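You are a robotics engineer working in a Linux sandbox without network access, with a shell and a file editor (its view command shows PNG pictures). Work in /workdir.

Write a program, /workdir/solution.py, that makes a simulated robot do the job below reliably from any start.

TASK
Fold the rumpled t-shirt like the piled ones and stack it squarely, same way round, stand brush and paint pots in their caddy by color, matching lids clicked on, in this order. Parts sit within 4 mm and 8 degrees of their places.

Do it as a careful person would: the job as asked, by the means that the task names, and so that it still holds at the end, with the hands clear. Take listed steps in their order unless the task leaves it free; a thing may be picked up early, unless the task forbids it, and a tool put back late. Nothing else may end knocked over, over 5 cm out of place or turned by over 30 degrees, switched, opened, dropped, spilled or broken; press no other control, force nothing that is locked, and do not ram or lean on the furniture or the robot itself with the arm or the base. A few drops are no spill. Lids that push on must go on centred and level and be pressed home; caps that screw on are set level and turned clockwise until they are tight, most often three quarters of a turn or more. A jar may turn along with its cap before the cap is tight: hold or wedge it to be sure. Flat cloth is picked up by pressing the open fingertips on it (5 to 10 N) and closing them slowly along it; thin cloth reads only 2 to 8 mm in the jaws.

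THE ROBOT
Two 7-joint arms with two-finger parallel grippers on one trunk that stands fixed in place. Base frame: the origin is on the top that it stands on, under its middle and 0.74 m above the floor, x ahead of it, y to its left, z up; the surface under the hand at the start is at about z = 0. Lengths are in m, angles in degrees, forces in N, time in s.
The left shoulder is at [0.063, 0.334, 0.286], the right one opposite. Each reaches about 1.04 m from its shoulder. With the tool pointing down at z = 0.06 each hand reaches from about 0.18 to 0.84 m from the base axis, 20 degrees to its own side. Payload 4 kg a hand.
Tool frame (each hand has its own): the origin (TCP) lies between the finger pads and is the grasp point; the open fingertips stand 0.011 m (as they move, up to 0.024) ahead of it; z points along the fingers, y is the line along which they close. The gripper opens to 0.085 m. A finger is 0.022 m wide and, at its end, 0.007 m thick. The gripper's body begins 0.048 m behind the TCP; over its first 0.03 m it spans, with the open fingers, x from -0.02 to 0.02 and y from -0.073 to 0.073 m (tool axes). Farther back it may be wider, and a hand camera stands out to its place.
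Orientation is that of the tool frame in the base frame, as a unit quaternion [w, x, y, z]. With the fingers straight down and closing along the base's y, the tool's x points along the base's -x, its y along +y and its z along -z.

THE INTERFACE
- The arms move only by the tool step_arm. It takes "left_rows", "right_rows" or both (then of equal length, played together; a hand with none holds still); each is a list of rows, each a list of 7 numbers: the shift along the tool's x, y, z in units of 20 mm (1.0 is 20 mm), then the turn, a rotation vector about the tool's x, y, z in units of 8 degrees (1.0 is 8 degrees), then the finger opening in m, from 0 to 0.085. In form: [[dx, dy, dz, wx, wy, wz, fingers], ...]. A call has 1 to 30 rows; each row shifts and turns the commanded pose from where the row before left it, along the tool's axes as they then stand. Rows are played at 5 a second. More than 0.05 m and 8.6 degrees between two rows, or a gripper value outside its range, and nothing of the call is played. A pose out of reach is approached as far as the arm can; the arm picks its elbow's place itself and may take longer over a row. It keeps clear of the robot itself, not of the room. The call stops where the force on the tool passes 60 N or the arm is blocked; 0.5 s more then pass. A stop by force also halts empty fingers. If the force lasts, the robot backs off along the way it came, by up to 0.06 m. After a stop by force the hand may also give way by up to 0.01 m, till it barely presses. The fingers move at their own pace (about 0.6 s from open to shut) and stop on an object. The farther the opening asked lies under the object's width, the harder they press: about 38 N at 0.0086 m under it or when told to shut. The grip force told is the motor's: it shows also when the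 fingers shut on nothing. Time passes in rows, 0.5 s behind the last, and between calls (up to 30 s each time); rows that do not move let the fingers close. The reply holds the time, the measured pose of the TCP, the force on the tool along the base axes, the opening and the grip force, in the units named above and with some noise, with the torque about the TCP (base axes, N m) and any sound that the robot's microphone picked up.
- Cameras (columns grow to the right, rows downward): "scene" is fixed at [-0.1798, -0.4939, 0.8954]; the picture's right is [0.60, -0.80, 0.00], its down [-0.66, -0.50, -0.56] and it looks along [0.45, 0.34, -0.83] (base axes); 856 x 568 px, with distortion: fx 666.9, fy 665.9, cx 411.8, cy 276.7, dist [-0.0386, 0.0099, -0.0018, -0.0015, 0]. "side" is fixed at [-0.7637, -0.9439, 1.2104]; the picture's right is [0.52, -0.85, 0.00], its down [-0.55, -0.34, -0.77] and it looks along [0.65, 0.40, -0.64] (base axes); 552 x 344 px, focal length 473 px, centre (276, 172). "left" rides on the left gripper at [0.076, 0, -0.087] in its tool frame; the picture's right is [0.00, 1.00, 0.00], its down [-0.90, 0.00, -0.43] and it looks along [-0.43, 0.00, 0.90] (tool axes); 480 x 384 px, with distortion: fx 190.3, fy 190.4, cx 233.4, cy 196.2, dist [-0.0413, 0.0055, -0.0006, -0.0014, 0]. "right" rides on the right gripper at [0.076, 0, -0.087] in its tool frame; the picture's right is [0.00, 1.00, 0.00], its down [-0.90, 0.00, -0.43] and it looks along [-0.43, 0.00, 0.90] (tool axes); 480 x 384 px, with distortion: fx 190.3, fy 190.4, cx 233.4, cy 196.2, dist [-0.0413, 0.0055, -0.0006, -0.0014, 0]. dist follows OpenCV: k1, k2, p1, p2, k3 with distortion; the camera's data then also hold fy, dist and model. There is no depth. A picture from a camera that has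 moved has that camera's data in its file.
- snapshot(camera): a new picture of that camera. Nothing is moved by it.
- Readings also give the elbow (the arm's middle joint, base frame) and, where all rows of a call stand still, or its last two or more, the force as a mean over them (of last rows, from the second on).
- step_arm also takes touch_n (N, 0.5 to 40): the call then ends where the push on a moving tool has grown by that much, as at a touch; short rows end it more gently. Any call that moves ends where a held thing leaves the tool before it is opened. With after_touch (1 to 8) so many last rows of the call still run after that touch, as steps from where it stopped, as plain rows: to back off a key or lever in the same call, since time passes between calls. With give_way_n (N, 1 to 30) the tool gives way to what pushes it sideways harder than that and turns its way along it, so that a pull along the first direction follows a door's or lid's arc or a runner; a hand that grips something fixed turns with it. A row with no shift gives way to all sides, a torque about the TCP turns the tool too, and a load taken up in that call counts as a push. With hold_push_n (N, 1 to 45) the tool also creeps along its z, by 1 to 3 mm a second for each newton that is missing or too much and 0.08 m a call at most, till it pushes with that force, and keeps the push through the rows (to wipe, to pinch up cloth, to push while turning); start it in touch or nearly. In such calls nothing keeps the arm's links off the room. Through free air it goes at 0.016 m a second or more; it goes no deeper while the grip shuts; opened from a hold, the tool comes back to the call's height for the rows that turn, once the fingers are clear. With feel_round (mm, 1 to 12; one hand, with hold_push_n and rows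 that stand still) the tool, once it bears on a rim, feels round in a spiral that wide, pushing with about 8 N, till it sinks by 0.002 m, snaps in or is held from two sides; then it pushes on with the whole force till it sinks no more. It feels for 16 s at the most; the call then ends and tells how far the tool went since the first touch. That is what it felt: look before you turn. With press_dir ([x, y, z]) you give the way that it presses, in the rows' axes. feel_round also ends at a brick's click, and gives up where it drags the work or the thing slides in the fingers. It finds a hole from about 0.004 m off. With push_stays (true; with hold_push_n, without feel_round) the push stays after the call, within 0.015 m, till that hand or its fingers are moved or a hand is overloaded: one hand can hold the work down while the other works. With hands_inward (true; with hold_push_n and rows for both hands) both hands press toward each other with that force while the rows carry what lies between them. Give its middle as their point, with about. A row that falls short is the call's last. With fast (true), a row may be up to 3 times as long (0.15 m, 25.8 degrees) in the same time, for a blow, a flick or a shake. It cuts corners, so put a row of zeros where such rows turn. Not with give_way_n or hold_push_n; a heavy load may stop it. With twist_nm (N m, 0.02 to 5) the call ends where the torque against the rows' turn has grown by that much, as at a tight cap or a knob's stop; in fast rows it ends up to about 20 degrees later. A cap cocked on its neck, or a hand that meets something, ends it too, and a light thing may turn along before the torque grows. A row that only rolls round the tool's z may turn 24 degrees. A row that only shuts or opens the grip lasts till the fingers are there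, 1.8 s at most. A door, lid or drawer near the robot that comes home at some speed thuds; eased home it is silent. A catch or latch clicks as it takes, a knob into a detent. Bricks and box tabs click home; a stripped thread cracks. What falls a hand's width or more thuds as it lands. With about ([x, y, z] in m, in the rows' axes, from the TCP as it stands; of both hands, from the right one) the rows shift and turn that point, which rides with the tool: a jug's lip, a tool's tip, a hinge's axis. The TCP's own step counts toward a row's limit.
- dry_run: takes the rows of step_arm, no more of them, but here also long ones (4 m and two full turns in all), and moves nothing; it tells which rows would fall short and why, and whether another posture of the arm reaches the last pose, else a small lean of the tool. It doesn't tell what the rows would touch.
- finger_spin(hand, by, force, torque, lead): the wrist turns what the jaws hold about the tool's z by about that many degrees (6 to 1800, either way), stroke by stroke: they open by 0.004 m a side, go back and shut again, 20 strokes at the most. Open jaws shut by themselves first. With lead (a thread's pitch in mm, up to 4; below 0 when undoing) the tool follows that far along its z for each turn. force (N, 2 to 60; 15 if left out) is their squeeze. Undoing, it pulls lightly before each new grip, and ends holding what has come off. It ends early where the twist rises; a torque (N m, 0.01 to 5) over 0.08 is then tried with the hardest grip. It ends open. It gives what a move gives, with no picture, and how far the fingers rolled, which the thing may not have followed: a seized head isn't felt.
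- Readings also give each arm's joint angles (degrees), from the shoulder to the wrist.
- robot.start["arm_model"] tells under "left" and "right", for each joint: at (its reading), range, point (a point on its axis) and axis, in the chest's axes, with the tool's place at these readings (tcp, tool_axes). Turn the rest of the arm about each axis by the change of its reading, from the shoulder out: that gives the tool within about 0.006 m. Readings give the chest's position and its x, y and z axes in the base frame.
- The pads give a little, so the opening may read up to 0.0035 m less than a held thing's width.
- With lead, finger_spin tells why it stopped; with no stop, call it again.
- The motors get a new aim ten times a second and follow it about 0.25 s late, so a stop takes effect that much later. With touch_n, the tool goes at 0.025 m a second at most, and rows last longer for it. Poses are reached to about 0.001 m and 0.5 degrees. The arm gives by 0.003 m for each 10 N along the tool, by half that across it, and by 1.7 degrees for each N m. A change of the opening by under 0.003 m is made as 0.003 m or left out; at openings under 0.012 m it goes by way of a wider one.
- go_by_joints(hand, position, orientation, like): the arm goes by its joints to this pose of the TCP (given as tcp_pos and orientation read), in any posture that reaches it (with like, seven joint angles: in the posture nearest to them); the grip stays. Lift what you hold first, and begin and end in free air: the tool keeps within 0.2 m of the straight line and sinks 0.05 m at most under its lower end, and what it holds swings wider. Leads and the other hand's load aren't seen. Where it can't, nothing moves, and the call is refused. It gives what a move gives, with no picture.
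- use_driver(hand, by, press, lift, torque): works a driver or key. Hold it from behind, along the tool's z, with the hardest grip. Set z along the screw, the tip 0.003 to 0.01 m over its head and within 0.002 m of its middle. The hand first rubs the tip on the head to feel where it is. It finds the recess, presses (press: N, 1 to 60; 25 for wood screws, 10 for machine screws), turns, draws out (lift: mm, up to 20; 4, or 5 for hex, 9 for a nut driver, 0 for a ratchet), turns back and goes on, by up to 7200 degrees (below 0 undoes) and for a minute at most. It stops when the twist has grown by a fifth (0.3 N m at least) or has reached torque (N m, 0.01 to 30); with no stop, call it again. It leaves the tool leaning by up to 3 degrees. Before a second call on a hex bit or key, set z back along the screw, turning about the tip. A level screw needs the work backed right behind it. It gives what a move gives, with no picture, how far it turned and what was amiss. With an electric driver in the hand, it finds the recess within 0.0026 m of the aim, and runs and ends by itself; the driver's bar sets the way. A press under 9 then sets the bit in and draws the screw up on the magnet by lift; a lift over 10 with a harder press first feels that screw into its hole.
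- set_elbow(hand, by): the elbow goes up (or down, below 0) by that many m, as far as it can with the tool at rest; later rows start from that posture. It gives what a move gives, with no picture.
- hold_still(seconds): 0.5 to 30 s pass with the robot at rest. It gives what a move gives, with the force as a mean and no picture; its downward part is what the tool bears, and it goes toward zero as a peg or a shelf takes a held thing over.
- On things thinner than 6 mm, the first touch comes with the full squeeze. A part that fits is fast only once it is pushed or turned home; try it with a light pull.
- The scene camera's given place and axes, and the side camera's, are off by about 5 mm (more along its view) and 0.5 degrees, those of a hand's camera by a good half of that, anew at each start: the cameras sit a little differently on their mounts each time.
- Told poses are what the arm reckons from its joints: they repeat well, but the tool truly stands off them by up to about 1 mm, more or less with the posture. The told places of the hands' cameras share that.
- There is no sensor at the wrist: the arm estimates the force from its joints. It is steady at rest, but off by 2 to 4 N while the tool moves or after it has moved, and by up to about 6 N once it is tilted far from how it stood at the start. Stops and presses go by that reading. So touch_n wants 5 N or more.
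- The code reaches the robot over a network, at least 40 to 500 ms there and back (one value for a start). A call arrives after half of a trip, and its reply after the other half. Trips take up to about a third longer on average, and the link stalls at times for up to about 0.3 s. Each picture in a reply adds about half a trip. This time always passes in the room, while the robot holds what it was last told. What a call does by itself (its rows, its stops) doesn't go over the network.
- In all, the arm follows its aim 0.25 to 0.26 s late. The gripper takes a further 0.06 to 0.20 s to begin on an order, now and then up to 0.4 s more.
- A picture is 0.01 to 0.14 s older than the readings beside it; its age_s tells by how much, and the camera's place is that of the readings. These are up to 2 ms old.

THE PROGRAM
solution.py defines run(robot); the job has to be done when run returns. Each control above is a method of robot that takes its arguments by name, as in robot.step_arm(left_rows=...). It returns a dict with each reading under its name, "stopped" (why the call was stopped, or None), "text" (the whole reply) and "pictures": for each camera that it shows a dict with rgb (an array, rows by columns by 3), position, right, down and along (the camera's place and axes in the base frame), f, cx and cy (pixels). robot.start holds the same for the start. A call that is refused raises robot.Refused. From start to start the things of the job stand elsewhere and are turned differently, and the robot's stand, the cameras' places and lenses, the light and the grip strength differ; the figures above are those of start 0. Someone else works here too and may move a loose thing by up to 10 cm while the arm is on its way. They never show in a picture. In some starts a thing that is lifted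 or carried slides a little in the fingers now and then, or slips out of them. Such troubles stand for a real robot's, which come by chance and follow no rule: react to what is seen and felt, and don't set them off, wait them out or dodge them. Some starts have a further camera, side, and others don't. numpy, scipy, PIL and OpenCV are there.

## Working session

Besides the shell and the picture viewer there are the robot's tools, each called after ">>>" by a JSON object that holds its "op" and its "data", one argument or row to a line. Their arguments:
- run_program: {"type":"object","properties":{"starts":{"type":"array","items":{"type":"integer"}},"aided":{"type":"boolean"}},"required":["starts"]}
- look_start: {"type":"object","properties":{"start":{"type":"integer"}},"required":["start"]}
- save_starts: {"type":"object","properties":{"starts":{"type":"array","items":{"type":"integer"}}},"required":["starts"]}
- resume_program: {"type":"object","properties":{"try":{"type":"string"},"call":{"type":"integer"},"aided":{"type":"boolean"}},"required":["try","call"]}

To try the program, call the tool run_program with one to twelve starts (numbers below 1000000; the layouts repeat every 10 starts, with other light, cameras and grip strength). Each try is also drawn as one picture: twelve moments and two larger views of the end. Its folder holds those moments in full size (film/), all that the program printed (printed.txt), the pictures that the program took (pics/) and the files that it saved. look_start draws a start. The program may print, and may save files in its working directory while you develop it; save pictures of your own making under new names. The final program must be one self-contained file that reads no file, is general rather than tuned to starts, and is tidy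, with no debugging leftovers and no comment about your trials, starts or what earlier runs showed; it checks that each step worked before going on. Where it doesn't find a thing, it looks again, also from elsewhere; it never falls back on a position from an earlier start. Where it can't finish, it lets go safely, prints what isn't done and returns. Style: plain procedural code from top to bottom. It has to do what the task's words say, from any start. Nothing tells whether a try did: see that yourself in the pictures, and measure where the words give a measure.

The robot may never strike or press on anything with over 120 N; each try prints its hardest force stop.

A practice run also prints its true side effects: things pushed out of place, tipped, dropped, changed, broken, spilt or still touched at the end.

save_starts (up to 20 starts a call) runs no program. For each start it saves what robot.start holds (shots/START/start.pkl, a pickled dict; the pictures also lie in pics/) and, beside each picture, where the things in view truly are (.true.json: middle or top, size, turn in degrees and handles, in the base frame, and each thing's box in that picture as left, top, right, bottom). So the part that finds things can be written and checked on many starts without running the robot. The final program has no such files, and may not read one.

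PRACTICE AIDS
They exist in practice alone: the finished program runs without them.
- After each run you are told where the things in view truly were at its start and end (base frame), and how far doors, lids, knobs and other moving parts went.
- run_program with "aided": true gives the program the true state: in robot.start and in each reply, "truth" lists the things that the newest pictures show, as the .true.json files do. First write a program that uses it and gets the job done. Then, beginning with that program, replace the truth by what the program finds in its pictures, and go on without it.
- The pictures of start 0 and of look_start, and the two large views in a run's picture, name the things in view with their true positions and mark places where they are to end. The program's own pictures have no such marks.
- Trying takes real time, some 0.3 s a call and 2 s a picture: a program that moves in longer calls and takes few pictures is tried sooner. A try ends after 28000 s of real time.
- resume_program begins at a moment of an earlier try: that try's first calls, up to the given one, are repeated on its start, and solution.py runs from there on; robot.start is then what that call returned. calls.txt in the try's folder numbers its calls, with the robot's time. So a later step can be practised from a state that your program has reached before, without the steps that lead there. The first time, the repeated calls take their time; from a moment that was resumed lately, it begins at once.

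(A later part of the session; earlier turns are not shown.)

>>> {"op": "run_program", "data": {
  "starts": [164,166,168,161,171,172]
}}

```text
start 164: the program ran to its end; ended at 155 s after 113 calls; force stops 0; side effects: none; picture: runs/054_start164/film.png
truly, at the start (base frame, m): purple t-shirt middle [0.14, -0.169, 0.032], its own corners (two of the hem, then the upper outer ends) [[0.094, -0.251, 0.004], [0.162, -0.201, 0.001], [0.242, -0.167, 0.003], [0.052, -0.134, 0.009]], the middle of its top edge [0.165, -0.082, 0.01], 22% lying open; orange paint pot middle [0.364, -0.506, 0.028], turned -45.0 degrees; black paint pot middle [0.415, -0.556, 0.028], turned -45.0 degrees; green paint pot middle [0.313, -0.455, 0.028], turned -45.0 degrees; stencil brush middle [0.272, -0.598, 0.042], turned -45.0 degrees; orange pot lid middle [0.37, -0.607, 0.012], turned -45.0 degrees; black pot lid middle [0.262, -0.5, 0.012], turned -45.0 degrees; green pot lid middle [0.316, -0.554, 0.012], turned -45.0 degrees; paint board middle [0.357, -0.513, 0.003], turned -45.0 degrees; paint caddy middle [0.428, -0.442, 0.018], turned -45.0 degrees
truly, at the end (base frame, m): purple t-shirt middle [0.14, -0.169, 0.032], its own corners (two of the hem, then the upper outer ends) [[0.094, -0.251, 0.004], [0.162, -0.201, 0.001], [0.242, -0.167, 0.003], [0.052, -0.134, 0.009]], the middle of its top edge [0.165, -0.082, 0.01], 22% lying open; orange paint pot middle [0.378, -0.383, 0.034], turned -45.0 degrees; black paint pot middle [0.418, -0.422, 0.034], turned -45.0 degrees; green paint pot middle [0.457, -0.461, 0.034], turned 40.0 degrees; stencil brush middle [0.492, -0.496, 0.046], turned -36.0 degrees; orange pot lid middle [0.37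, -0.607, 0.012], turned -45.0 degrees; black pot lid middle [0.262, -0.5, 0.012], turned -45.0 degrees; green pot lid middle [0.316, -0.554, 0.012], turned -45.0 degrees; paint caddy middle [0.427, -0.441, 0.018], turned -45.0 degrees; paint board middle [0.357, -0.513, 0.003], turned -45.0 degrees; folded purple t-shirt middle [-0.064, 0.188, 0.03], turned -52.0 degrees; folded purple t-shirt middle [-0.063, 0.194, 0.01], turned -54.0 degrees

start 166: the program ran to its end; ended at 163 s after 113 calls; force stops 0; side effects: none; picture: runs/054_start166/film.png
truly, at the start (base frame, m): purple t-shirt middle [0.175, -0.134, 0.032], its own corners (two of the hem, then the upper outer ends) [[0.129, -0.216, 0.004], [0.197, -0.165, 0.001], [0.278, -0.132, 0.003], [0.088, -0.099, 0.009]], the middle of its top edge [0.2, -0.047, 0.01], 22% lying open; orange paint pot middle [0.4, -0.47, 0.028], turned -45.0 degrees; black paint pot middle [0.45, -0.521, 0.028], turned -45.0 degrees; green paint pot middle [0.349, -0.419, 0.028], turned -45.0 degrees; stencil brush middle [0.308, -0.562, 0.042], turned -45.0 degrees; orange pot lid middle [0.405, -0.572, 0.012], turned -45.0 degrees; black pot lid middle [0.298, -0.465, 0.012], turned -45.0 degrees; green pot lid middle [0.351, -0.518, 0.012], turned -45.0 degrees; paint board middle [0.392, -0.477, 0.003], turned -45.0 degrees; paint caddy middle [0.463, -0.407, 0.018], turned -45.0 degrees
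truly, at the end (base frame, m): purple t-shirt middle [0.175, -0.134, 0.032], its own corners (two of the hem, then the upper outer ends) [[0.129, -0.216, 0.004], [0.197, -0.165, 0.001], [0.278, -0.132, 0.003], [0.088, -0.099, 0.009]], the middle of its top edge [0.2, -0.047, 0.01], 22% lying open; orange paint pot middle [0.414, -0.349, 0.034], turned -45.0 degrees; black paint pot middle [0.453, -0.387, 0.034], turned 21.0 degrees; green paint pot middle [0.493, -0.428, 0.034], turned -45.0 degrees; stencil brush middle [0.528, -0.462, 0.046], turned -41.0 degrees; orange pot lid middle [0.405, -0.572, 0.012], turned -45.0 degrees; black pot lid middle [0.298, -0.465, 0.012], turned -45.0 degrees; green pot lid middle [0.351, -0.518, 0.012], turned -45.0 degrees; paint caddy middle [0.463, -0.406, 0.018], turned -45.0 degrees; paint board middle [0.392, -0.477, 0.003], turned -45.0 degrees

start 168: the program ran to its end; ended at 304 s after 194 calls; force stops 0; side effects: none; picture: runs/054_start168/film.png
truly, at the start (base frame, m): purple t-shirt middle [0.14, -0.099, 0.032], its own corners (two of the hem, then the upper outer ends) [[0.094, -0.18, 0.004], [0.162, -0.13, 0.001], [0.242, -0.096, 0.003], [0.052, -0.063, 0.009]], the middle of its top edge [0.165, -0.012, 0.01], 22% lying open; orange paint pot middle [0.364, -0.435, 0.028], turned -45.0 degrees; black paint pot middle [0.415, -0.486, 0.028], turned -45.0 degrees; green paint pot middle [0.313, -0.384, 0.028], turned -45.0 degrees; stencil brush middle [0.272, -0.527, 0.042], turned -45.0 degrees; orange pot lid middle [0.37, -0.537, 0.012], turned -45.0 degrees; black pot lid middle [0.262, -0.429, 0.012], turned -45.0 degrees; green pot lid middle [0.316, -0.483,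 0.012], turned -45.0 degrees; paint board middle [0.357, -0.442, 0.003], turned -45.0 degrees; paint caddy middle [0.428, -0.371, 0.018], turned -45.0 degrees
truly, at the end (base frame, m): purple t-shirt middle [0.14, -0.099, 0.032], its own corners (two of the hem, then the upper outer ends) [[0.094, -0.18, 0.004], [0.162, -0.13, 0.001], [0.242, -0.096, 0.003], [0.052, -0.063, 0.009]], the middle of its top edge [0.165, -0.012, 0.01], 22% lying open; orange paint pot middle [0.364, -0.435, 0.028], turned -45.0 degrees; black paint pot middle [0.415, -0.486, 0.028], turned -45.0 degrees; green paint pot middle [0.313, -0.384, 0.028], turned -45.0 degrees; stencil brush middle [0.491, -0.428, 0.046], turned -174.0 degrees; orange pot lid middle [0.371, -0.539, 0.012], turned -46.0 degrees; black pot lid middle [0.262, -0.429, 0.012], turned -45.0 degrees; green pot lid middle [0.316, -0.483, 0.012], turned -45.0 degrees; paint caddy middle [0.427, -0.371, 0.018], turned -45.0 degrees; paint board middle [0.357, -0.442, 0.003], turned -45.0 degrees
Stopped: a pot does not go into its hole. Not done: stand the brush and the pots in the caddy; click the lids on.

start 161: the program ran to its end; ended at 256 s after 172 calls; force stops 0; side effects: none; picture: runs/054_start161/film.png
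truly, at the start (base frame, m): purple t-shirt middle [0.104, -0.134, 0.032], its own corners (two of the hem, then the upper outer ends) [[0.059, -0.216, 0.004], [0.127, -0.165, 0.001], [0.207, -0.132, 0.003], [0.017, -0.099, 0.009]], the middle of its top edge [0.129, -0.047, 0.01], 22% lying open; orange paint pot middle [0.329, -0.47, 0.028], turned -45.0 degrees; black paint pot middle [0.38, -0.521, 0.028], turned -45.0 degrees; green paint pot middle [0.278, -0.419, 0.028], turned -45.0 degrees; stencil brush middle [0.237, -0.562, 0.042], turned -45.0 degrees; orange pot lid middle [0.334, -0.572, 0.012], turned -45.0 degrees; black pot lid middle [0.227, -0.465, 0.012], turned -45.0 degrees; green pot lid middle [0.281, -0.518, 0.012], turned -45.0 degrees; paint caddy middle [0.392, -0.407, 0.018], turned -45.0 degrees; paint board middle [0.322, -0.477, 0.003], turned -45.0 degrees; orange napkin middle [0.701, -0.183, 0.014], its own corners [[0.766, -0.192, 0.001], [0.746, -0.101, 0.004], [0.598, -0.202, 0.001], [0.738, -0.294, 0.001]], 34% lying open
truly, at the end (base frame, m): purple t-shirt middle [0.104, -0.134, 0.032], its own corners (two of the hem, then the upper outer ends) [[0.059, -0.216, 0.004], [0.127, -0.165, 0.001], [0.207, -0.132, 0.003], [0.017, -0.099, 0.009]], the middle of its top edge [0.129, -0.047, 0.01], 22% lying open; orange paint pot middle [0.343, -0.347, 0.034], turned -45.0 degrees; black paint pot middle [0.383, -0.388, 0.034], turned -45.0 degrees; green paint pot middle [0.423, -0.428, 0.034], turned -45.0 degrees; stencil brush middle [0.456, -0.463, 0.046], turned 46.0 degrees; orange pot lid middle [0.334, -0.572, 0.012], turned -45.0 degrees; black pot lid middle [0.227, -0.465, 0.012], turned -45.0 degrees; green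 pot lid middle [0.281, -0.518, 0.012], turned -45.0 degrees; paint caddy middle [0.392, -0.406, 0.018], turned -45.0 degrees; paint board middle [0.322, -0.477, 0.003], turned -45.0 degrees

start 171: the program ran to its end; ended at 133 s after 96 calls; force stops 0; side effects: none; picture: runs/054_start171/film.png
truly, at the start (base frame, m): purple t-shirt middle [0.104, -0.134, 0.032], its own corners (two of the hem, then the upper outer ends) [[0.059, -0.216, 0.004], [0.127, -0.165, 0.001], [0.207, -0.132, 0.003], [0.017, -0.099, 0.009]], the middle of its top edge [0.129, -0.047, 0.01], 22% lying open; orange paint pot middle [0.329, -0.47, 0.028], turned -45.0 degrees; black paint pot middle [0.38, -0.521, 0.028], turned -45.0 degrees; green paint pot middle [0.278, -0.419, 0.028], turned -45.0 degrees; stencil brush middle [0.237, -0.562, 0.042], turned -45.0 degrees; orange pot lid middle [0.334, -0.572, 0.012], turned -45.0 degrees; black pot lid middle [0.227, -0.465, 0.012], turned -45.0 degrees; green pot lid middle [0.281, -0.518, 0.012], turned -45.0 degrees; paint board middle [0.322, -0.477, 0.003], turned -45.0 degrees; paint caddy middle [0.392, -0.407, 0.018], turned -45.0 degrees
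truly, at the end (base frame, m): purple t-shirt middle [0.104, -0.134, 0.032], its own corners (two of the hem, then the upper outer ends) [[0.059, -0.216, 0.004], [0.127, -0.165, 0.001], [0.207, -0.132, 0.003], [0.017, -0.099, 0.009]], the middle of its top edge [0.129, -0.047, 0.01], 22% lying open; orange paint pot middle [0.344, -0.349, 0.034], turned -45.0 degrees; black paint pot middle [0.383, -0.388, 0.034], turned -46.0 degrees; green paint pot middle [0.422, -0.427, 0.034], turned -45.0 degrees; stencil brush middle [0.457, -0.463, 0.046], turned 25.0 degrees; orange pot lid middle [0.334, -0.572, 0.012], turned -45.0 degrees; black pot lid middle [0.227, -0.465, 0.012], turned -45.0 degrees; green pot lid middle [0.281, -0.518, 0.012], turned -45.0 degrees; paint caddy middle [0.392, -0.406, 0.018], turned -45.0 degrees; paint board middle [0.322, -0.477, 0.003], turned -45.0 degrees

start 172: the program ran to its end; ended at 164 s after 111 calls; force stops 0; side effects: none; picture: runs/054_start172/film.png
truly, at the start (base frame, m): purple t-shirt middle [0.069, -0.169, 0.032], its own corners (two of the hem, then the upper outer ends) [[0.023, -0.251, 0.004], [0.091, -0.201, 0.001], [0.172, -0.167, 0.003], [-0.018, -0.134, 0.009]], the middle of its top edge [0.094, -0.082, 0.01], 22% lying open; orange paint pot middle [0.293, -0.506, 0.028], turned -45.0 degrees; black paint pot middle [0.344, -0.556, 0.028], turned -45.0 degrees; green paint pot middle [0.243, -0.455, 0.028], turned -45.0 degrees; stencil brush middle [0.202, -0.598, 0.042], turned -45.0 degrees; orange pot lid middle [0.299, -0.607, 0.012], turned -45.0 degrees; black pot lid middle [0.192, -0.5, 0.012], turned -45.0 degrees; green pot lid middle [0.245, -0.554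, 0.012], turned -45.0 degrees
truly, at the end (base frame, m): purple t-shirt middle [0.069, -0.169, 0.032], its own corners (two of the hem, then the upper outer ends) [[0.023, -0.251, 0.004], [0.091, -0.201, 0.001], [0.172, -0.167, 0.003], [-0.018, -0.134, 0.009]], the middle of its top edge [0.094, -0.082, 0.01], 22% lying open; orange paint pot middle [0.308, -0.385, 0.034], turned -98.0 degrees; black paint pot middle [0.347, -0.424, 0.034], turned -45.0 degrees; green paint pot middle [0.386, -0.463, 0.034], turned -48.0 degrees; stencil brush middle [0.422, -0.498, 0.046], turned -26.0 degrees; orange pot lid middle [0.299, -0.607, 0.012], turned -45.0 degrees; black pot lid middle [0.192, -0.5, 0.012], turned -45.0 degrees; green pot lid middle [0.245, -0.554, 0.012], turned -45.0 degrees; paint caddy middle [0.357, -0.442, 0.018], turned -45.0 degrees; paint board middle [0.286, -0.513, 0.003], turned -45.0 degrees; folded purple t-shirt middle [-0.094, 0.21, 0.03], turned -65.0 degrees
```

```bash
cd /workdir; cat solution.py; ls; tail -60 runs/054_start168/log.txt
```

```text
exec(open('/workdir/paint.py').read())
def VARY(n):
    d={164:(('pot',2),0.45),166:(('pot',1),0.55),168:(('brush',3),0.25),161:(('brush',3),0.62),171:(('brush',3),0.3),172:(('pot',0),0.52)}[n]
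    if d[0][0]!='lid': M.close_pots=lambda: None
    dropper(*d)
__pycache__
build.sh
carry.py
dev.py
devinit.py
dry1.py
dry2.py
dry3.py
evmax.py
exp1.py
exp2.py
full.py
last.py
lay_view.sh
lib.py
main.py
main_047.py
mont.py
paint.py
pics
review.py
rows.py
runs
seq.py
seq2.py
shirt.py
shots
show.py
solution.py
spy.py
src
src_old1
src_old2
src_old3
src_old4
src_old5
src_old6
stackview.py
stages.py
start0
t1.py
t10.py
t11.py
t12.py
t13.py
t14.py
t15.py
t16.py
t17.py
t18.py
t19.py
t2.py
t20.py
t21.py
t22.py
t3.py
t4.py
t5.py
t6.py
t7.py
t8.py
t9.py
v
viz.py
#154 snap right
FIND_THING pot 0 -> ([ 0.3636 -0.436   0.05  ], None)
#155 t=263.3 rt=398  r[0.3633, -0.435, 0.0882] F[1.0, 0.5, 1.4] o=0.0565/0.0 q3=-144 ev=-0.03  ['right SHORT: row 4 (row 4: joint 1, 7 at its end (1 is at the shoulder); short by 0.008 m and 0.0 degrees)']
#156 t=264.2 rt=399  r[0.3639, -0.4343, 0.0862] F[1.5, -0.5, 2.3] o=0.0565/0.1 q3=-144 ev=-0.03  ['right SHORT: row 1 (row 1: joint 1, 7 at its end (1 is at the shoulder); short by 0.006 m and 1.0 degrees)']
#157 t=265.2 rt=400  r[0.3638, -0.4342, 0.0836] F[1.0, -0.3, 1.8] o=0.0565/0.1 q3=-144 ev=-0.03  ['right SHORT: row 1 (row 1: joint 1, 7 at its end (1 is at the shoulder); short by 0.004 m and 1.0 degrees)']
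#158 t=266.5 rt=403 {'touch_n': 9} r[0.3645, -0.4332, 0.0756] F[-0.7, -0.1, 2.2] o=0.0565/0.0 q3=-145 ev=-0.02  ['right SHORT: row 3 (row 3: joint 1, 7 at its end (1 is at the shoulder); short by 0.006 m and 1.0 degrees)']
#159 t=267.6 rt=404  r[0.3649, -0.4331, 0.136] F[0.4, -0.6, -0.1] o=0.0565/0.1 q3=-136 ev=-0.05  
GRIP 0.0400 [  0.3636  -0.436    0.0557 304.0059  -0.       0.          nan] 0.0250 -> False
TAKE pot 0 -> None
#160 t=268.7 rt=405  r[0.4172, -0.4051, 0.1696] F[0.3, -1.0, 1.5] o=0.0565/0.1 q3=-138 ev=-0.04  
#161 snap right
IS_SEATED pot 0 -> False
#162 t=270.8 rt=409  r[0.4005, -0.35, 0.1351] F[-0.7, -0.6, 1.3] o=0.0565/0.0 q3=-139 ev=-0.03  
#163 snap right
TARGET_FOR pot 0 -> [ 0.3774 -0.3136  0.03  ]
#164 t=272.7 rt=412  r[0.3876, -0.4713, 0.1343] F[0.1, 1.4, 0.9] o=0.0565/0.1 q3=-139 ev=-0.04  
#165 snap right
FIND_THING pot 0 -> ([ 0.3641 -0.4363  0.05  ], None)
#166 t=274.9 rt=416  r[0.3651, -0.4355, 0.0899] F[0.0, 1.2, 1.9] o=0.0565/0.0 q3=-144 ev=-0.03  ['right SHORT: row 4 (row 4: joint 1, 7 at its end (1 is at the shoulder); short by 0.01 m and 0.0 degrees)']
#167 t=275.9 rt=417  r[0.3646, -0.4344, 0.0875] F[-0.1, -0.2, 1.9] o=0.0565/0.0 q3=-144 ev=-0.03  ['right SHORT: row 1 (row 1: joint 1, 7 at its end (1 is at the shoulder); short by 0.007 m and 1.0 degrees)']
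#168 t=276.8 rt=418  r[0.3651, -0.4341, 0.0853] F[-0.6, 0.3, 1.8] o=0.0565/0.0 q3=-144 ev=-0.03  ['right SHORT: row 1 (row 1: joint 1, 7 at its end (1 is at the shoulder); short by 0.005 m and 1.0 degrees)']
#169 t=278.1 rt=419 {'touch_n': 9} r[0.3653, -0.4334, 0.0767] F[-0.4, 0.7, 0.9] o=0.0565/0.1 q3=-145 ev=-0.02  ['right SHORT: row 3 (row 3: joint 1, 7 at its end (1 is at the shoulder); short by 0.007 m and 1.0 degrees)']
#170 t=279.2 rt=420  r[0.365, -0.4331, 0.1355] F[0.3, -0.6, -0.6] o=0.0565/0.1 q3=-137 ev=-0.05  
GRIP 0.0400 [  0.3641  -0.4363   0.0557 304.0017  -0.       0.          nan] 0.0250 -> False
TAKE pot 0 -> None
#171 t=280.4 rt=423  r[0.4174, -0.4059, 0.1691] F[-1.1, -0.8, 0.9] o=0.0565/0.0 q3=-137 ev=-0.04  
#172 snap right
IS_SEATED pot 0 -> False
#173 t=282.2 rt=426  r[0.4006, -0.3499, 0.1358] F[-0.2, -1.9, 0.6] o=0.0565/0.0 q3=-138 ev=-0.03  
#174 snap right
TARGET_FOR pot 0 -> [ 0.3776 -0.314   0.03  ]
#175 t=284.1 rt=429  r[0.3887, -0.471, 0.1344] F[-1.2, -0.2, 2.6] o=0.0565/0.1 q3=-138 ev=-0.04  
#176 snap right
FIND_THING pot 0 -> ([ 0.3642 -0.4358  0.05  ], None)
#177 t=286.3 rt=433  r[0.364, -0.4351, 0.0902] F[-0.2, 0.7, 3.2] o=0.0565/0.2 q3=-144 ev=-0.03  ['right SHORT: row 4 (row 4: joint 1, 7 at its end (1 is at the shoulder); short by 0.01 m and 0.0 degrees)']
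#178 t=287.4 rt=435  r[0.3653, -0.4333, 0.0822] F[-0.5, 0.3, 3.2] o=0.0565/0.1 q3=-144 ev=-0.03  
#179 t=288.3 rt=436 {'touch_n': 9} r[0.3653, -0.4334, 0.0824] F[-0.5, 0.3, 3.1] o=0.0565/0.0 q3=-144 ev=-0.03  ['right SHORT: row 1 (row 1: joint 1, 7 at its end (1 is at the shoulder); short by 0.006 m and 1.0 degrees)']
#180 t=289.4 rt=437  r[0.3655, -0.4338, 0.1354] F[-0.7, 0.5, 0.5] o=0.0565/0.1 q3=-137 ev=-0.05  
GRIP 0.0400 [  0.3642  -0.4358   0.0557 304.0062  -0.       0.          nan] 0.0250 -> False
TAKE pot 0 -> None
#181 t=290.8 rt=439  r[0.4167, -0.4054, 0.1695] F[-0.5, 0.1, 0.4] o=0.0565/0.1 q3=-138 ev=-0.04  
#182 snap right
IS_SEATED pot 0 -> False
#183 t=292.7 rt=443  r[0.4014, -0.3504, 0.1347] F[0.3, -0.3, 0.1] o=0.0565/0.0 q3=-139 ev=-0.03  
#184 snap right
TARGET_FOR pot 0 -> [ 0.3775 -0.3139  0.03  ]
#185 t=294.6 rt=446  r[0.3884, -0.471, 0.1347] F[-0.4, 1.0, 0.3] o=0.0565/0.1 q3=-139 ev=-0.04  
#186 snap right
FIND_THING pot 0 -> ([ 0.3641 -0.4361  0.05  ], None)
#187 t=296.8 rt=450  r[0.3645, -0.4346, 0.0911] F[0.1, 0.1, 1.4] o=0.0565/0.1 q3=-144 ev=-0.03  ['right SHORT: row 4 (row 4: joint 1, 7 at its end (1 is at the shoulder); short by 0.01 m and 0.0 degrees)']
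#188 t=297.7 rt=451  r[0.3641, -0.4346, 0.0878] F[0.5, 0.0, 2.2] o=0.0565/0.0 q3=-144 ev=-0.03  ['right SHORT: row 1 (row 1: joint 1, 7 at its end (1 is at the shoulder); short by 0.008 m and 1.0 degrees)']
#189 t=298.6 rt=453  r[0.3649, -0.4342, 0.0849] F[0.8, 0.3, 1.6] o=0.0565/0.0 q3=-144 ev=-0.03  ['right SHORT: row 1 (row 1: joint 1, 7 at its end (1 is at the shoulder); short by 0.005 m and 1.0 degrees)']
#190 t=299.9 rt=454 {'touch_n': 9} r[0.3657, -0.4329, 0.0763] F[0.6, 0.4, 2.4] o=0.0565/0.0 q3=-145 ev=-0.02  ['right SHORT: row 3 (row 3: joint 1, 7 at its end (1 is at the shoulder); short by 0.007 m and 1.0 degrees)']
#191 t=301.0 rt=456  r[0.365, -0.4328, 0.1357] F[-0.5, 0.9, 0.5] o=0.0565/0.0 q3=-136 ev=-0.05  
GRIP 0.0400 [  0.3641  -0.4361   0.0557 303.9925  -0.       0.          nan] 0.0250 -> False
TAKE pot 0 -> None
#192 t=302.1 rt=457  r[0.4169, -0.4058, 0.1692] F[-2.2, 0.3, 1.0] o=0.0565/0.0 q3=-138 ev=-0.04  
#193 snap right
IS_SEATED pot 0 -> False
#194 t=303.8 rt=460  l[0.2498, 0.2997, 0.3008] F[-0.2, -1.2, 0.8] o=0.0853/0.0 q3=32 ev=0.31 r[0.4162, -0.406, 0.2002] F[1.1, -0.4, 1.4] o=0.0565/0.0 q3=-136 ev=-0.06  
```

```bash
cd /workdir; cat src/d_paint_do.py src/z_run.py; cat paint.py full.py
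```

```text
# ---------------------------------------------------------------- brush, pots and lids

PAINT_HAND = "right"
CLOSE_VIEW, CADDY_VIEW, WIDE_VIEW = 0.135, 0.17, 0.25
GRIP_DEPTH = {"brush": 0.022, "pot": 0.017, "lid": 0.0105}


def paint_yaw(point):
    """A yaw that keeps the camera on the arm's side and the fingers beside the caddy's row."""
    if job["caddy"] is None:
        return bearing(PAINT_HAND, point) + 250
    out = bearing(PAINT_HAND, job["caddy"][0])
    along = wrap(job["caddy"][1], out + 275, 180)
    return min(np.clip(out + 310, along - 20, along + 20), bearing(PAINT_HAND, point) + 338)


def paint_view(target, z, yaw=None, slant=0.15):
    yaw = paint_yaw(target) if yaw is None else yaw
    rise = [way(z=CLOSE_VIEW)] if pose_of(PAINT_HAND)[2] < CLOSE_VIEW - 0.01 else []
    move(PAINT_HAND, *rise, view_pose(PAINT_HAND, target, z, yaw, slant))
    return look(PAINT_HAND)


def search_places(first):
    """Where to look: at first, then round it on the sides that face the robot."""
    steps = ((0, 0), (-0.02, 0.12), (-0.04, -0.12), (-0.12, 0.0), (-0.05, 0.24), (-0.12, -0.2))
    return [first[:2] + turned(step, bearing(PAINT_HAND, first)) for step in steps]


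def middle_label(caddy):
    return caddy[0] + turned(HOLES[1] + LABEL_ASIDE, caddy[1])


def find_caddy():
    """Look for the caddy till it shows from close above. Returns what is in its three pot holes, or None."""
    last = job["caddy"]
    first = SHOULDER[PAINT_HAND][:2] + 0.33 * toward(-15) if last is None else last[0]
    tries = [] if last is None else [(middle_label(last), CADDY_VIEW)]
    for around, z in tries + [(place, WIDE_VIEW) for place in search_places(first)]:
        for _ in range(3):
            caddy, contents = caddy_in(paint_view(around, z), around, last)
            if caddy is None:
                break
            if z < WIDE_VIEW and length(middle_label(caddy) - around) < 0.025:
                job["caddy"] = caddy
                return contents
            around, z = middle_label(caddy), CADDY_VIEW
    return None


def calibrate_camera():
    """Find how the hand's camera sits on its mount, from views of the caddy's holes at three yaws."""
    for _ in range(3):
        if find_caddy() is None:
            break
        middle, angle = job["caddy"]
        pictures = [paint_view(middle, 0.16, paint_yaw(middle) - turn) for turn in (200, 100, 0)]
        marks = [(view, number, project(picture, hole)) for view, picture in enumerate(pictures)
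                 for number, hole in holes_in(picture, job["caddy"]).items()]

        def misses(guess):
            holes = holes_of((guess[6:8], np.degrees(guess[8])))
            cameras = [corrected(picture, guess) for picture in pictures]
            pixels = [project(cameras[view], holes[number]) - pixel for view, number, pixel in marks]
            return np.r_[np.ravel(pixels) / 0.3, guess[:3] / 0.003, guess[3:6] / 0.005]

        fit = least_squares(misses, np.r_[np.zeros(6), middle, np.radians(angle)], x_scale=0.001, loss="soft_l1")
        if len({view for view, _, _ in marks}) > 1 and np.sqrt(np.mean(fit.fun ** 2)) < 2:
            job["mount"][PAINT_HAND] = job["mount"][PAINT_HAND] + fit.x[:6]
            job["caddy"] = fit.x[6:8], np.degrees(fit.x[8])
            job["labels"] = label_colours(corrected(pictures[1], fit.x), job["caddy"])
            if len(marks) >= 8 and np.isfinite(job["labels"]).all():
                return
    raise RuntimeError("the caddy with its holes and labels cannot be made out")


def hole_for(colour):
    """The number of the hole whose label has the nearest hue. Glare only adds grey, and shade only scales."""
    hues = [label - label.mean() for label in job["labels"]]
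    return int(np.argmin([distance_to_line(colour - colour.mean(), 0.55 * hue, 1.2 * hue) for hue in hues]))


def free_place():
    """The place on the bare table where fallen things are stood up."""
    return spot(0.05, 0.3)


def ground_at(place):
    """The height of what a loose thing at a place stands on."""
    if (abs(in_frame(place[:2], job["caddy"])) < CADDY_HALF).all():
        return CADDY_TOP
    return 0.0 if length(place[:2] - free_place()) < 0.08 else BOARD_TOP


def note_loose_things(picture, around):
    """Remember where the things show that are not yet in their holes. Returns them as (kind, hole number)."""
    foot = ground_at(around)
    found = [(("brush", BRUSH_HOLE), top) for top in [brush_in(picture, around, foot)] if top is not None]
    tops = at_height(holes_of(job["caddy"]), SEAT["pot"] + HEIGHT["pot"])
    taken = [project(picture, tops[number]) for _, number in job["seated"]]
    for kind in ("pot", "lid") if foot < CADDY_TOP else ("pot",):
        for top, colour in discs_in(picture, around, kind, foot):
            if all(length(other - project(picture, top)) > 12 for other in taken):
                found.append(((kind, hole_for(colour)), top))
                taken.append(project(picture, top))
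    found = {thing: top for thing, top in reversed(found) if thing not in job["seated"] and ground_at(top) == foot}
    job["last seen"].update(found)
    return found


def find_thing(kind, number):
    """Look for a loose thing till it shows from close above.

    Returns the middle of its top and None or, if it lies on its side, its middle and the heading toward its top.
    """
    tries = [(job["last seen"][kind, number], CLOSE_VIEW)] if (kind, number) in job["last seen"] else []
    places = search_places(from_frame([0, -0.11], job["caddy"]))
    tries += [(place, WIDE_VIEW) for place in (places[0], job["caddy"][0], *places[1:], free_place())]
    for around, z in tries:
        for _ in range(4):
            picture = paint_view(around, z)
            place, angle = note_loose_things(picture, around).get((kind, number)), None
            if (kind == "brush" and z < WIDE_VIEW) or (kind == "pot" and place is None):
                place, angle = lying_in(picture, around, kind, number) or (place, None)
            if place is None:
                break
            if z < WIDE_VIEW and length(place[:2] - around[:2]) < (0.004 if kind == "brush" else 0.015):
                return place, angle
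            around, z = place, CLOSE_VIEW
    raise RuntimeError(f"a {kind} is not to be seen")


def finger_room(thing, middle, width, yaw, low):
    """The room that the open fingers have round a thing, up to what is enough. Lids only matter to a low grip."""
    neighbours = [(top[:2], RADIUS[other[0]]) for other, top in job["last seen"].items()
                  if other != thing and (low or other[0] != "lid")]
    neighbours += [(from_frame([along, 0], job["caddy"]), CADDY_HALF[1]) for along in np.linspace(-0.08, 0.08, 17)]
    fingers = middle[:2] + np.outer(np.outer([-1, 1], [width / 2 + 0.008, width / 2 + 0.02]), toward(yaw + 90))
    return min(0.012, *(length(fingers - other).min() - radius for other, radius in neighbours))


def holding():
    return abs(opening_of(PAINT_HAND) + 0.001 - job["gripped width"]) < 0.004


def let_go():
    move(PAINT_HAND, way(opening=job["gripped width"] + 0.011))
    move(PAINT_HAND, way(z=max(pose_of(PAINT_HAND)[2] + 0.02, CLOSE_VIEW)))


def lower(by):
    move(PAINT_HAND, way(z=pose_of(PAINT_HAND)[2] - by), stride=0.004, touch_n=7)


def grip(width, pose, above):
    """Go down from so far above to a pose, and shut the fingers there. Tells whether they hold that width."""
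    job["gripped width"] = width
    move(PAINT_HAND, way(pose[:2], yaw=pose[3], lean=pose[4:6], opening=min(width + 0.016, OPEN)), way(z=pose[2] + above))
    if not move(PAINT_HAND, way(pose[:3]), stride=0.005, touch_n=9):
        move(PAINT_HAND, way(z=CLOSE_VIEW))
        return False
    move(PAINT_HAND, way(pose[:3], opening=0))
    if holding():
        return True
    let_go()
    return False


def stand_up(kind, number, middle, angle):
    """Bring a lying thing to the free place, grip it aslant there and turn it upright. Returns where to look for it.

    With no room at its sides, it is taken by its ends and only brought there.
    """
    width, yaw = max([(2 * RADIUS[kind], angle), (HEIGHT[kind], angle + 90)],
                     key=lambda each: finger_room((kind, number), middle, *each, True))
    yaw = yaw_near(PAINT_HAND, middle, wrap(yaw, bearing(PAINT_HAND, middle) + 180))
    place = free_place()
    free_yaw = bearing(PAINT_HAND, place) + 270

    def slanted(lean, z):
        return way(at_fingertips(at_height(place, z), free_yaw, lean * toward(free_yaw), width)[:6])

    if not grip(width, at_fingertips(at_height(middle, ground_at(middle) + 0.003), yaw, (0, 0), width), 0.05):
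        return middle
    if not move(PAINT_HAND, way(z=CLOSE_VIEW), slanted(0, 0.11), slanted(0, 0.015), stride=0.025):
        let_go()
        return middle
    lower(0.017)
    if width < HEIGHT[kind]:
        move(PAINT_HAND, way(opening=width + 0.008))
        move(PAINT_HAND, *[slanted(lean, 0.003) for lean in range(0, -51, -10)])
        move(PAINT_HAND, way(opening=0))
        if holding() and move(PAINT_HAND, slanted(-50, 0.06), slanted(40, 0.06), slanted(40, HEIGHT[kind] / 2 + 0.005)):
            lower(0.025)
    let_go()
    move(PAINT_HAND, way(lean=(0, 0)))
    return at_height(place, HEIGHT[kind])


def take(kind, number):
    """Grip a loose thing by its top. Returns where its top is in the tool's axes, or None if that takes another try."""
    top, angle = find_thing(kind, number)
    if angle is not None:
        job["last seen"][kind, number] = stand_up(kind, number, top, angle)
        return None
    width, usual = 2 * RADIUS[kind], paint_yaw(top)
    yaw = max([usual, *(bearing(PAINT_HAND, top) + np.arange(170, 341, 5))],
              key=lambda yaw: finger_room((kind, number), top, width, yaw, kind == "lid") - 1e-5 * abs(yaw - usual))
    lean = reach_lean(PAINT_HAND, top, yaw)
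    axes = tool_axes(way(yaw=yaw, lean=lean))
    place = top - axes[:, 2] * tip_ahead(width) + [0, 0, 0.011 * abs(axes[2, 0]) - GRIP_DEPTH[kind]]
    if not grip(width, way(place, yaw=yaw, lean=lean), GRIP_DEPTH[kind] + 0.008):
        return None
    now = pose_of(PAINT_HAND)
    return (top - now[:3]) @ tool_axes(now) * [1, 0, 1]


def carry(kind, number, held, target):
    """Bring the held thing, level and just over what stands on its way, to a little above target."""
    now = pose_of(PAINT_HAND)
    yaw = paint_yaw(target)
    lean = turned(now[4:6], yaw - now[3])
    to_foot = tool_axes(way(yaw=yaw, lean=lean)) @ held - [0, 0, HEIGHT[kind]]
    place = target - to_foot
    tops = [top[2] for thing, top in job["last seen"].items() if thing != (kind, number)
            and distance_to_line(top[:2], now[:2], place[:2]) < RADIUS[thing[0]] + RADIUS[kind] + 0.013]
    over = max(CADDY_TOP, target[2], *tops) + GRIP_DEPTH[kind] + 0.003 - to_foot[2]
    return (move(PAINT_HAND, way(z=max(over, now[2] + 0.02)), way(place[:2], yaw=yaw, lean=lean), stride=0.025)
            and move(PAINT_HAND, way(place + [0, 0, GRIP_DEPTH[kind]]), stride=0.02) and holding())


def foot_height(kind, held):
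    now = pose_of(PAINT_HAND)
    return now[2] + (tool_axes(now) @ held)[2] - HEIGHT[kind]


def after_slide(kind, held):
    """Where the held thing's top is in the tool's axes by now."""
    now = pose_of(PAINT_HAND)
    axes = tool_axes(now)
    return held - axes[2] * slide_in(look(PAINT_HAND), kind, now[:3] + axes @ held)


def put_back(kind, number, held):
    """Stand the held thing where it was taken from, to take it anew."""
    if holding() and carry(kind, number, held, job["last seen"][kind, number] - [0, 0, HEIGHT[kind] - 0.005]):
        lower(GRIP_DEPTH[kind] + 0.018)
    let_go()


def target_for(kind, number):
    """The middle of the hole that a thing goes in, or of the rim that a lid goes on; None if it is covered."""
    hole = holes_of(job["caddy"])[number]
    picture = paint_view(hole, CLOSE_VIEW, slant=0.25 if number == BRUSH_HOLE else 0.15)
    if kind != "lid":
        return holes_in(picture, job["caddy"]).get(number)
    rims = [top for top, _ in discs_in(picture, hole, "pot", SEAT["pot"]) if length(top[:2] - hole[:2]) < 0.008]
    return rims[0] if rims else None


def is_seated(kind, number):
    """Whether the thing is seen at its place in the caddy."""
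    contents = find_caddy()
    if kind != "brush":
        return contents is not None and contents[number][0] == kind and hole_for(contents[number][2]) == number
    hole = holes_of(job["caddy"])[number]
    top = brush_in(paint_view(hole, CLOSE_VIEW + 0.02, slant=0.25), hole, SEAT[kind])
    return top is not None and length(top[:2] - hole[:2]) < 0.008


def note_seated(kind, number):
    job["seated"].append((kind, number))
    job["last seen"][kind, number] = at_height(holes_of(job["caddy"])[number], SEAT[kind] + HEIGHT[kind])


def stand_in_caddy(kind, number):
    for attempt in range(7):
        target = target_for(kind, number)
        if target is None and attempt > 0:
            target = holes_of(job["caddy"])[number]
        held = None if target is None else take(kind, number)
        if held is not None:
            if carry(kind, number, held, target):
                lower(GRIP_DEPTH[kind] + 0.028)
                held = after_slide(kind, held)
            if foot_height(kind, held) > CADDY_TOP - 0.008:
                put_back(kind, number, held)
            else:
                let_go()
        if is_seated(kind, number):
            return note_seated(kind, number)
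    raise RuntimeError(f"a {kind} does not go into its hole")


def snapped():
    return any("snap" in sound or "click" in sound for sound in job["sounds"])


def press_lid(number):
    """Press a lid that lies on its pot home with both fingertips on its rim. Tells whether it is down."""
    hole = holes_of(job["caddy"])[number]
    home = SEAT["lid"] + HEIGHT["lid"] + tip_ahead(0.03)
    move(PAINT_HAND, way(hole[:2], yaw=paint_yaw(hole), lean=(0, 0), opening=0.03), way(z=home + 0.018))
    lower(0.022)
    push(PAINT_HAND, 36, 2.5)
    down = snapped() or abs(pose_of(PAINT_HAND)[2] - home) < 0.002
    move(PAINT_HAND, way(z=CLOSE_VIEW), way(opening=OPEN))
    return down


def click_lid_on(number):
    for _ in range(6):
        target = target_for("lid", number)
        held = None if target is None else take("lid", number)
        job["sounds"].clear()
        if held is not None:
            if carry("lid", number, held, target):
                lower(GRIP_DEPTH["lid"] + 0.012)
                if holding() and foot_height("lid", held) > SEAT["lid"] - 0.001:
                    push(PAINT_HAND, 28, 2)
                if holding() and not snapped() and foot_height("lid", held) > SEAT["lid"] + 0.002:
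                    push(PAINT_HAND, 30, 1, feel_round=3)
            if not snapped() and abs(foot_height("lid", held) - SEAT["lid"]) > 0.004:
                put_back("lid", number, held)
            else:
                let_go()
        if is_seated("lid", number) and (snapped() or press_lid(number)):
            return note_seated("lid", number)
    raise RuntimeError("a lid does not click on")


def fill_caddy():
    calibrate_camera()
    stand_in_caddy("brush", BRUSH_HOLE)
    for number in range(3):
        stand_in_caddy("pot", number)


def close_pots():
    for number in range(3):
        click_lid_on(number)


# ---------------------------------------------------------------- the whole job

def clear_hands():
    """Set down what the hands still hold, let go of it and lift them clear."""
    full = [hand for hand in HANDS if opening_of(hand) > job["opening"][hand] + 0.001]
    if full:
        play({hand: way(z=LAID_HEIGHT) for hand in full}, stride=0.005, touch_n=6)
        play({hand: way(opening=min(opening_of(hand) + 0.02, OPEN)) for hand in full})
    play({hand: way(z=max(pose_of(hand)[2], 0.2)) for hand in HANDS})


def run(robot):
    job.update({"robot": robot, "readings": dict(robot.start), "sounds": [],
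                "opening": dict.fromkeys(HANDS, OPEN), "mount": dict.fromkeys(HANDS, np.zeros(6)),
                "wall": None, "caddy": None, "labels": None, "seated": [], "last seen": {}})
    steps = [("fold the shirt and stack it", fold_shirt),
             ("stand the brush and the pots in the caddy", fill_caddy),
             ("click the lids on", close_pots)]
    while steps:
        try:
            steps[0][1]()
        except (RuntimeError, robot.Refused) as trouble:
            print(f"Stopped: {trouble}. Not done: {'; '.join(name for name, _ in steps)}.")
            break
        steps.pop(0)
    clear_hands()
import sys; sys.path.insert(0,'/workdir')
from devinit import *
trace(M,'is_seated','after_slide','find_thing','take','target_for','calibrate_camera','put_back','press_lid','lying_in','stand_up','grip')
def dropper(thing,f,tilt=None):
    real=M.carry; done=[]
    def carry(kind,number,held,target):
        if (kind,number)!=thing or done: return real(kind,number,held,target)
        done.append(1); mv=M.move
        def move(hand,up,over,**k):
            M.move=mv; now=pose_of(hand); mid=over.copy()
            for i in (0,1,3,4,5): mid[i]=now[i]+f*(over[i]-now[i])
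            if tilt is not None:
                mid[4:6]=toward(mid[3]+tilt[0])*tilt[1]; mid[2]=now[2]+0.02; up=up.copy(); up[2]=mid[2]+0.02
            nxt=mid.copy(); nxt[:2]+=toward(heading(over[:2]-now[:2]))*0.012*(tilt is None); nxt[6]=2*RADIUS[kind]+0.012
            mv(hand,up,mid,nxt,**k); log('DROPPED',thing,f,mid[:2],'goal',over[:2]); mv(hand,way(opening=0.06)); job['opening'][hand]=0.06
            mv(hand,way(z=0.15),way(lean=(0,0)))
            return False
        M.move=move
        return real(kind,number,held,target)
    M.carry=carry
def run(robot):
    robot=Spy(robot)
    def fold():
        find_wall(); move('left',way((0.25,0.3),z=0.3,yaw=135))
    M.fold_shirt=fold
    VARY(startno()); M.run(robot)
import sys; sys.path.insert(0,'/workdir')
from devinit import *
trace(M,'wall_in','frame_of','frame_of_pile','size_of','is_oblong','lies_well','fetch_back','pinch_crease','draw_onto_pile','hang_and_lay','hang_by_one','is_seated','after_slide','find_thing','take','target_for','calibrate_camera','put_back','press_lid')
def run(robot):
    robot=Spy(robot); viz.hook(M,robot); VARY(startno())
    M.run(robot)
```

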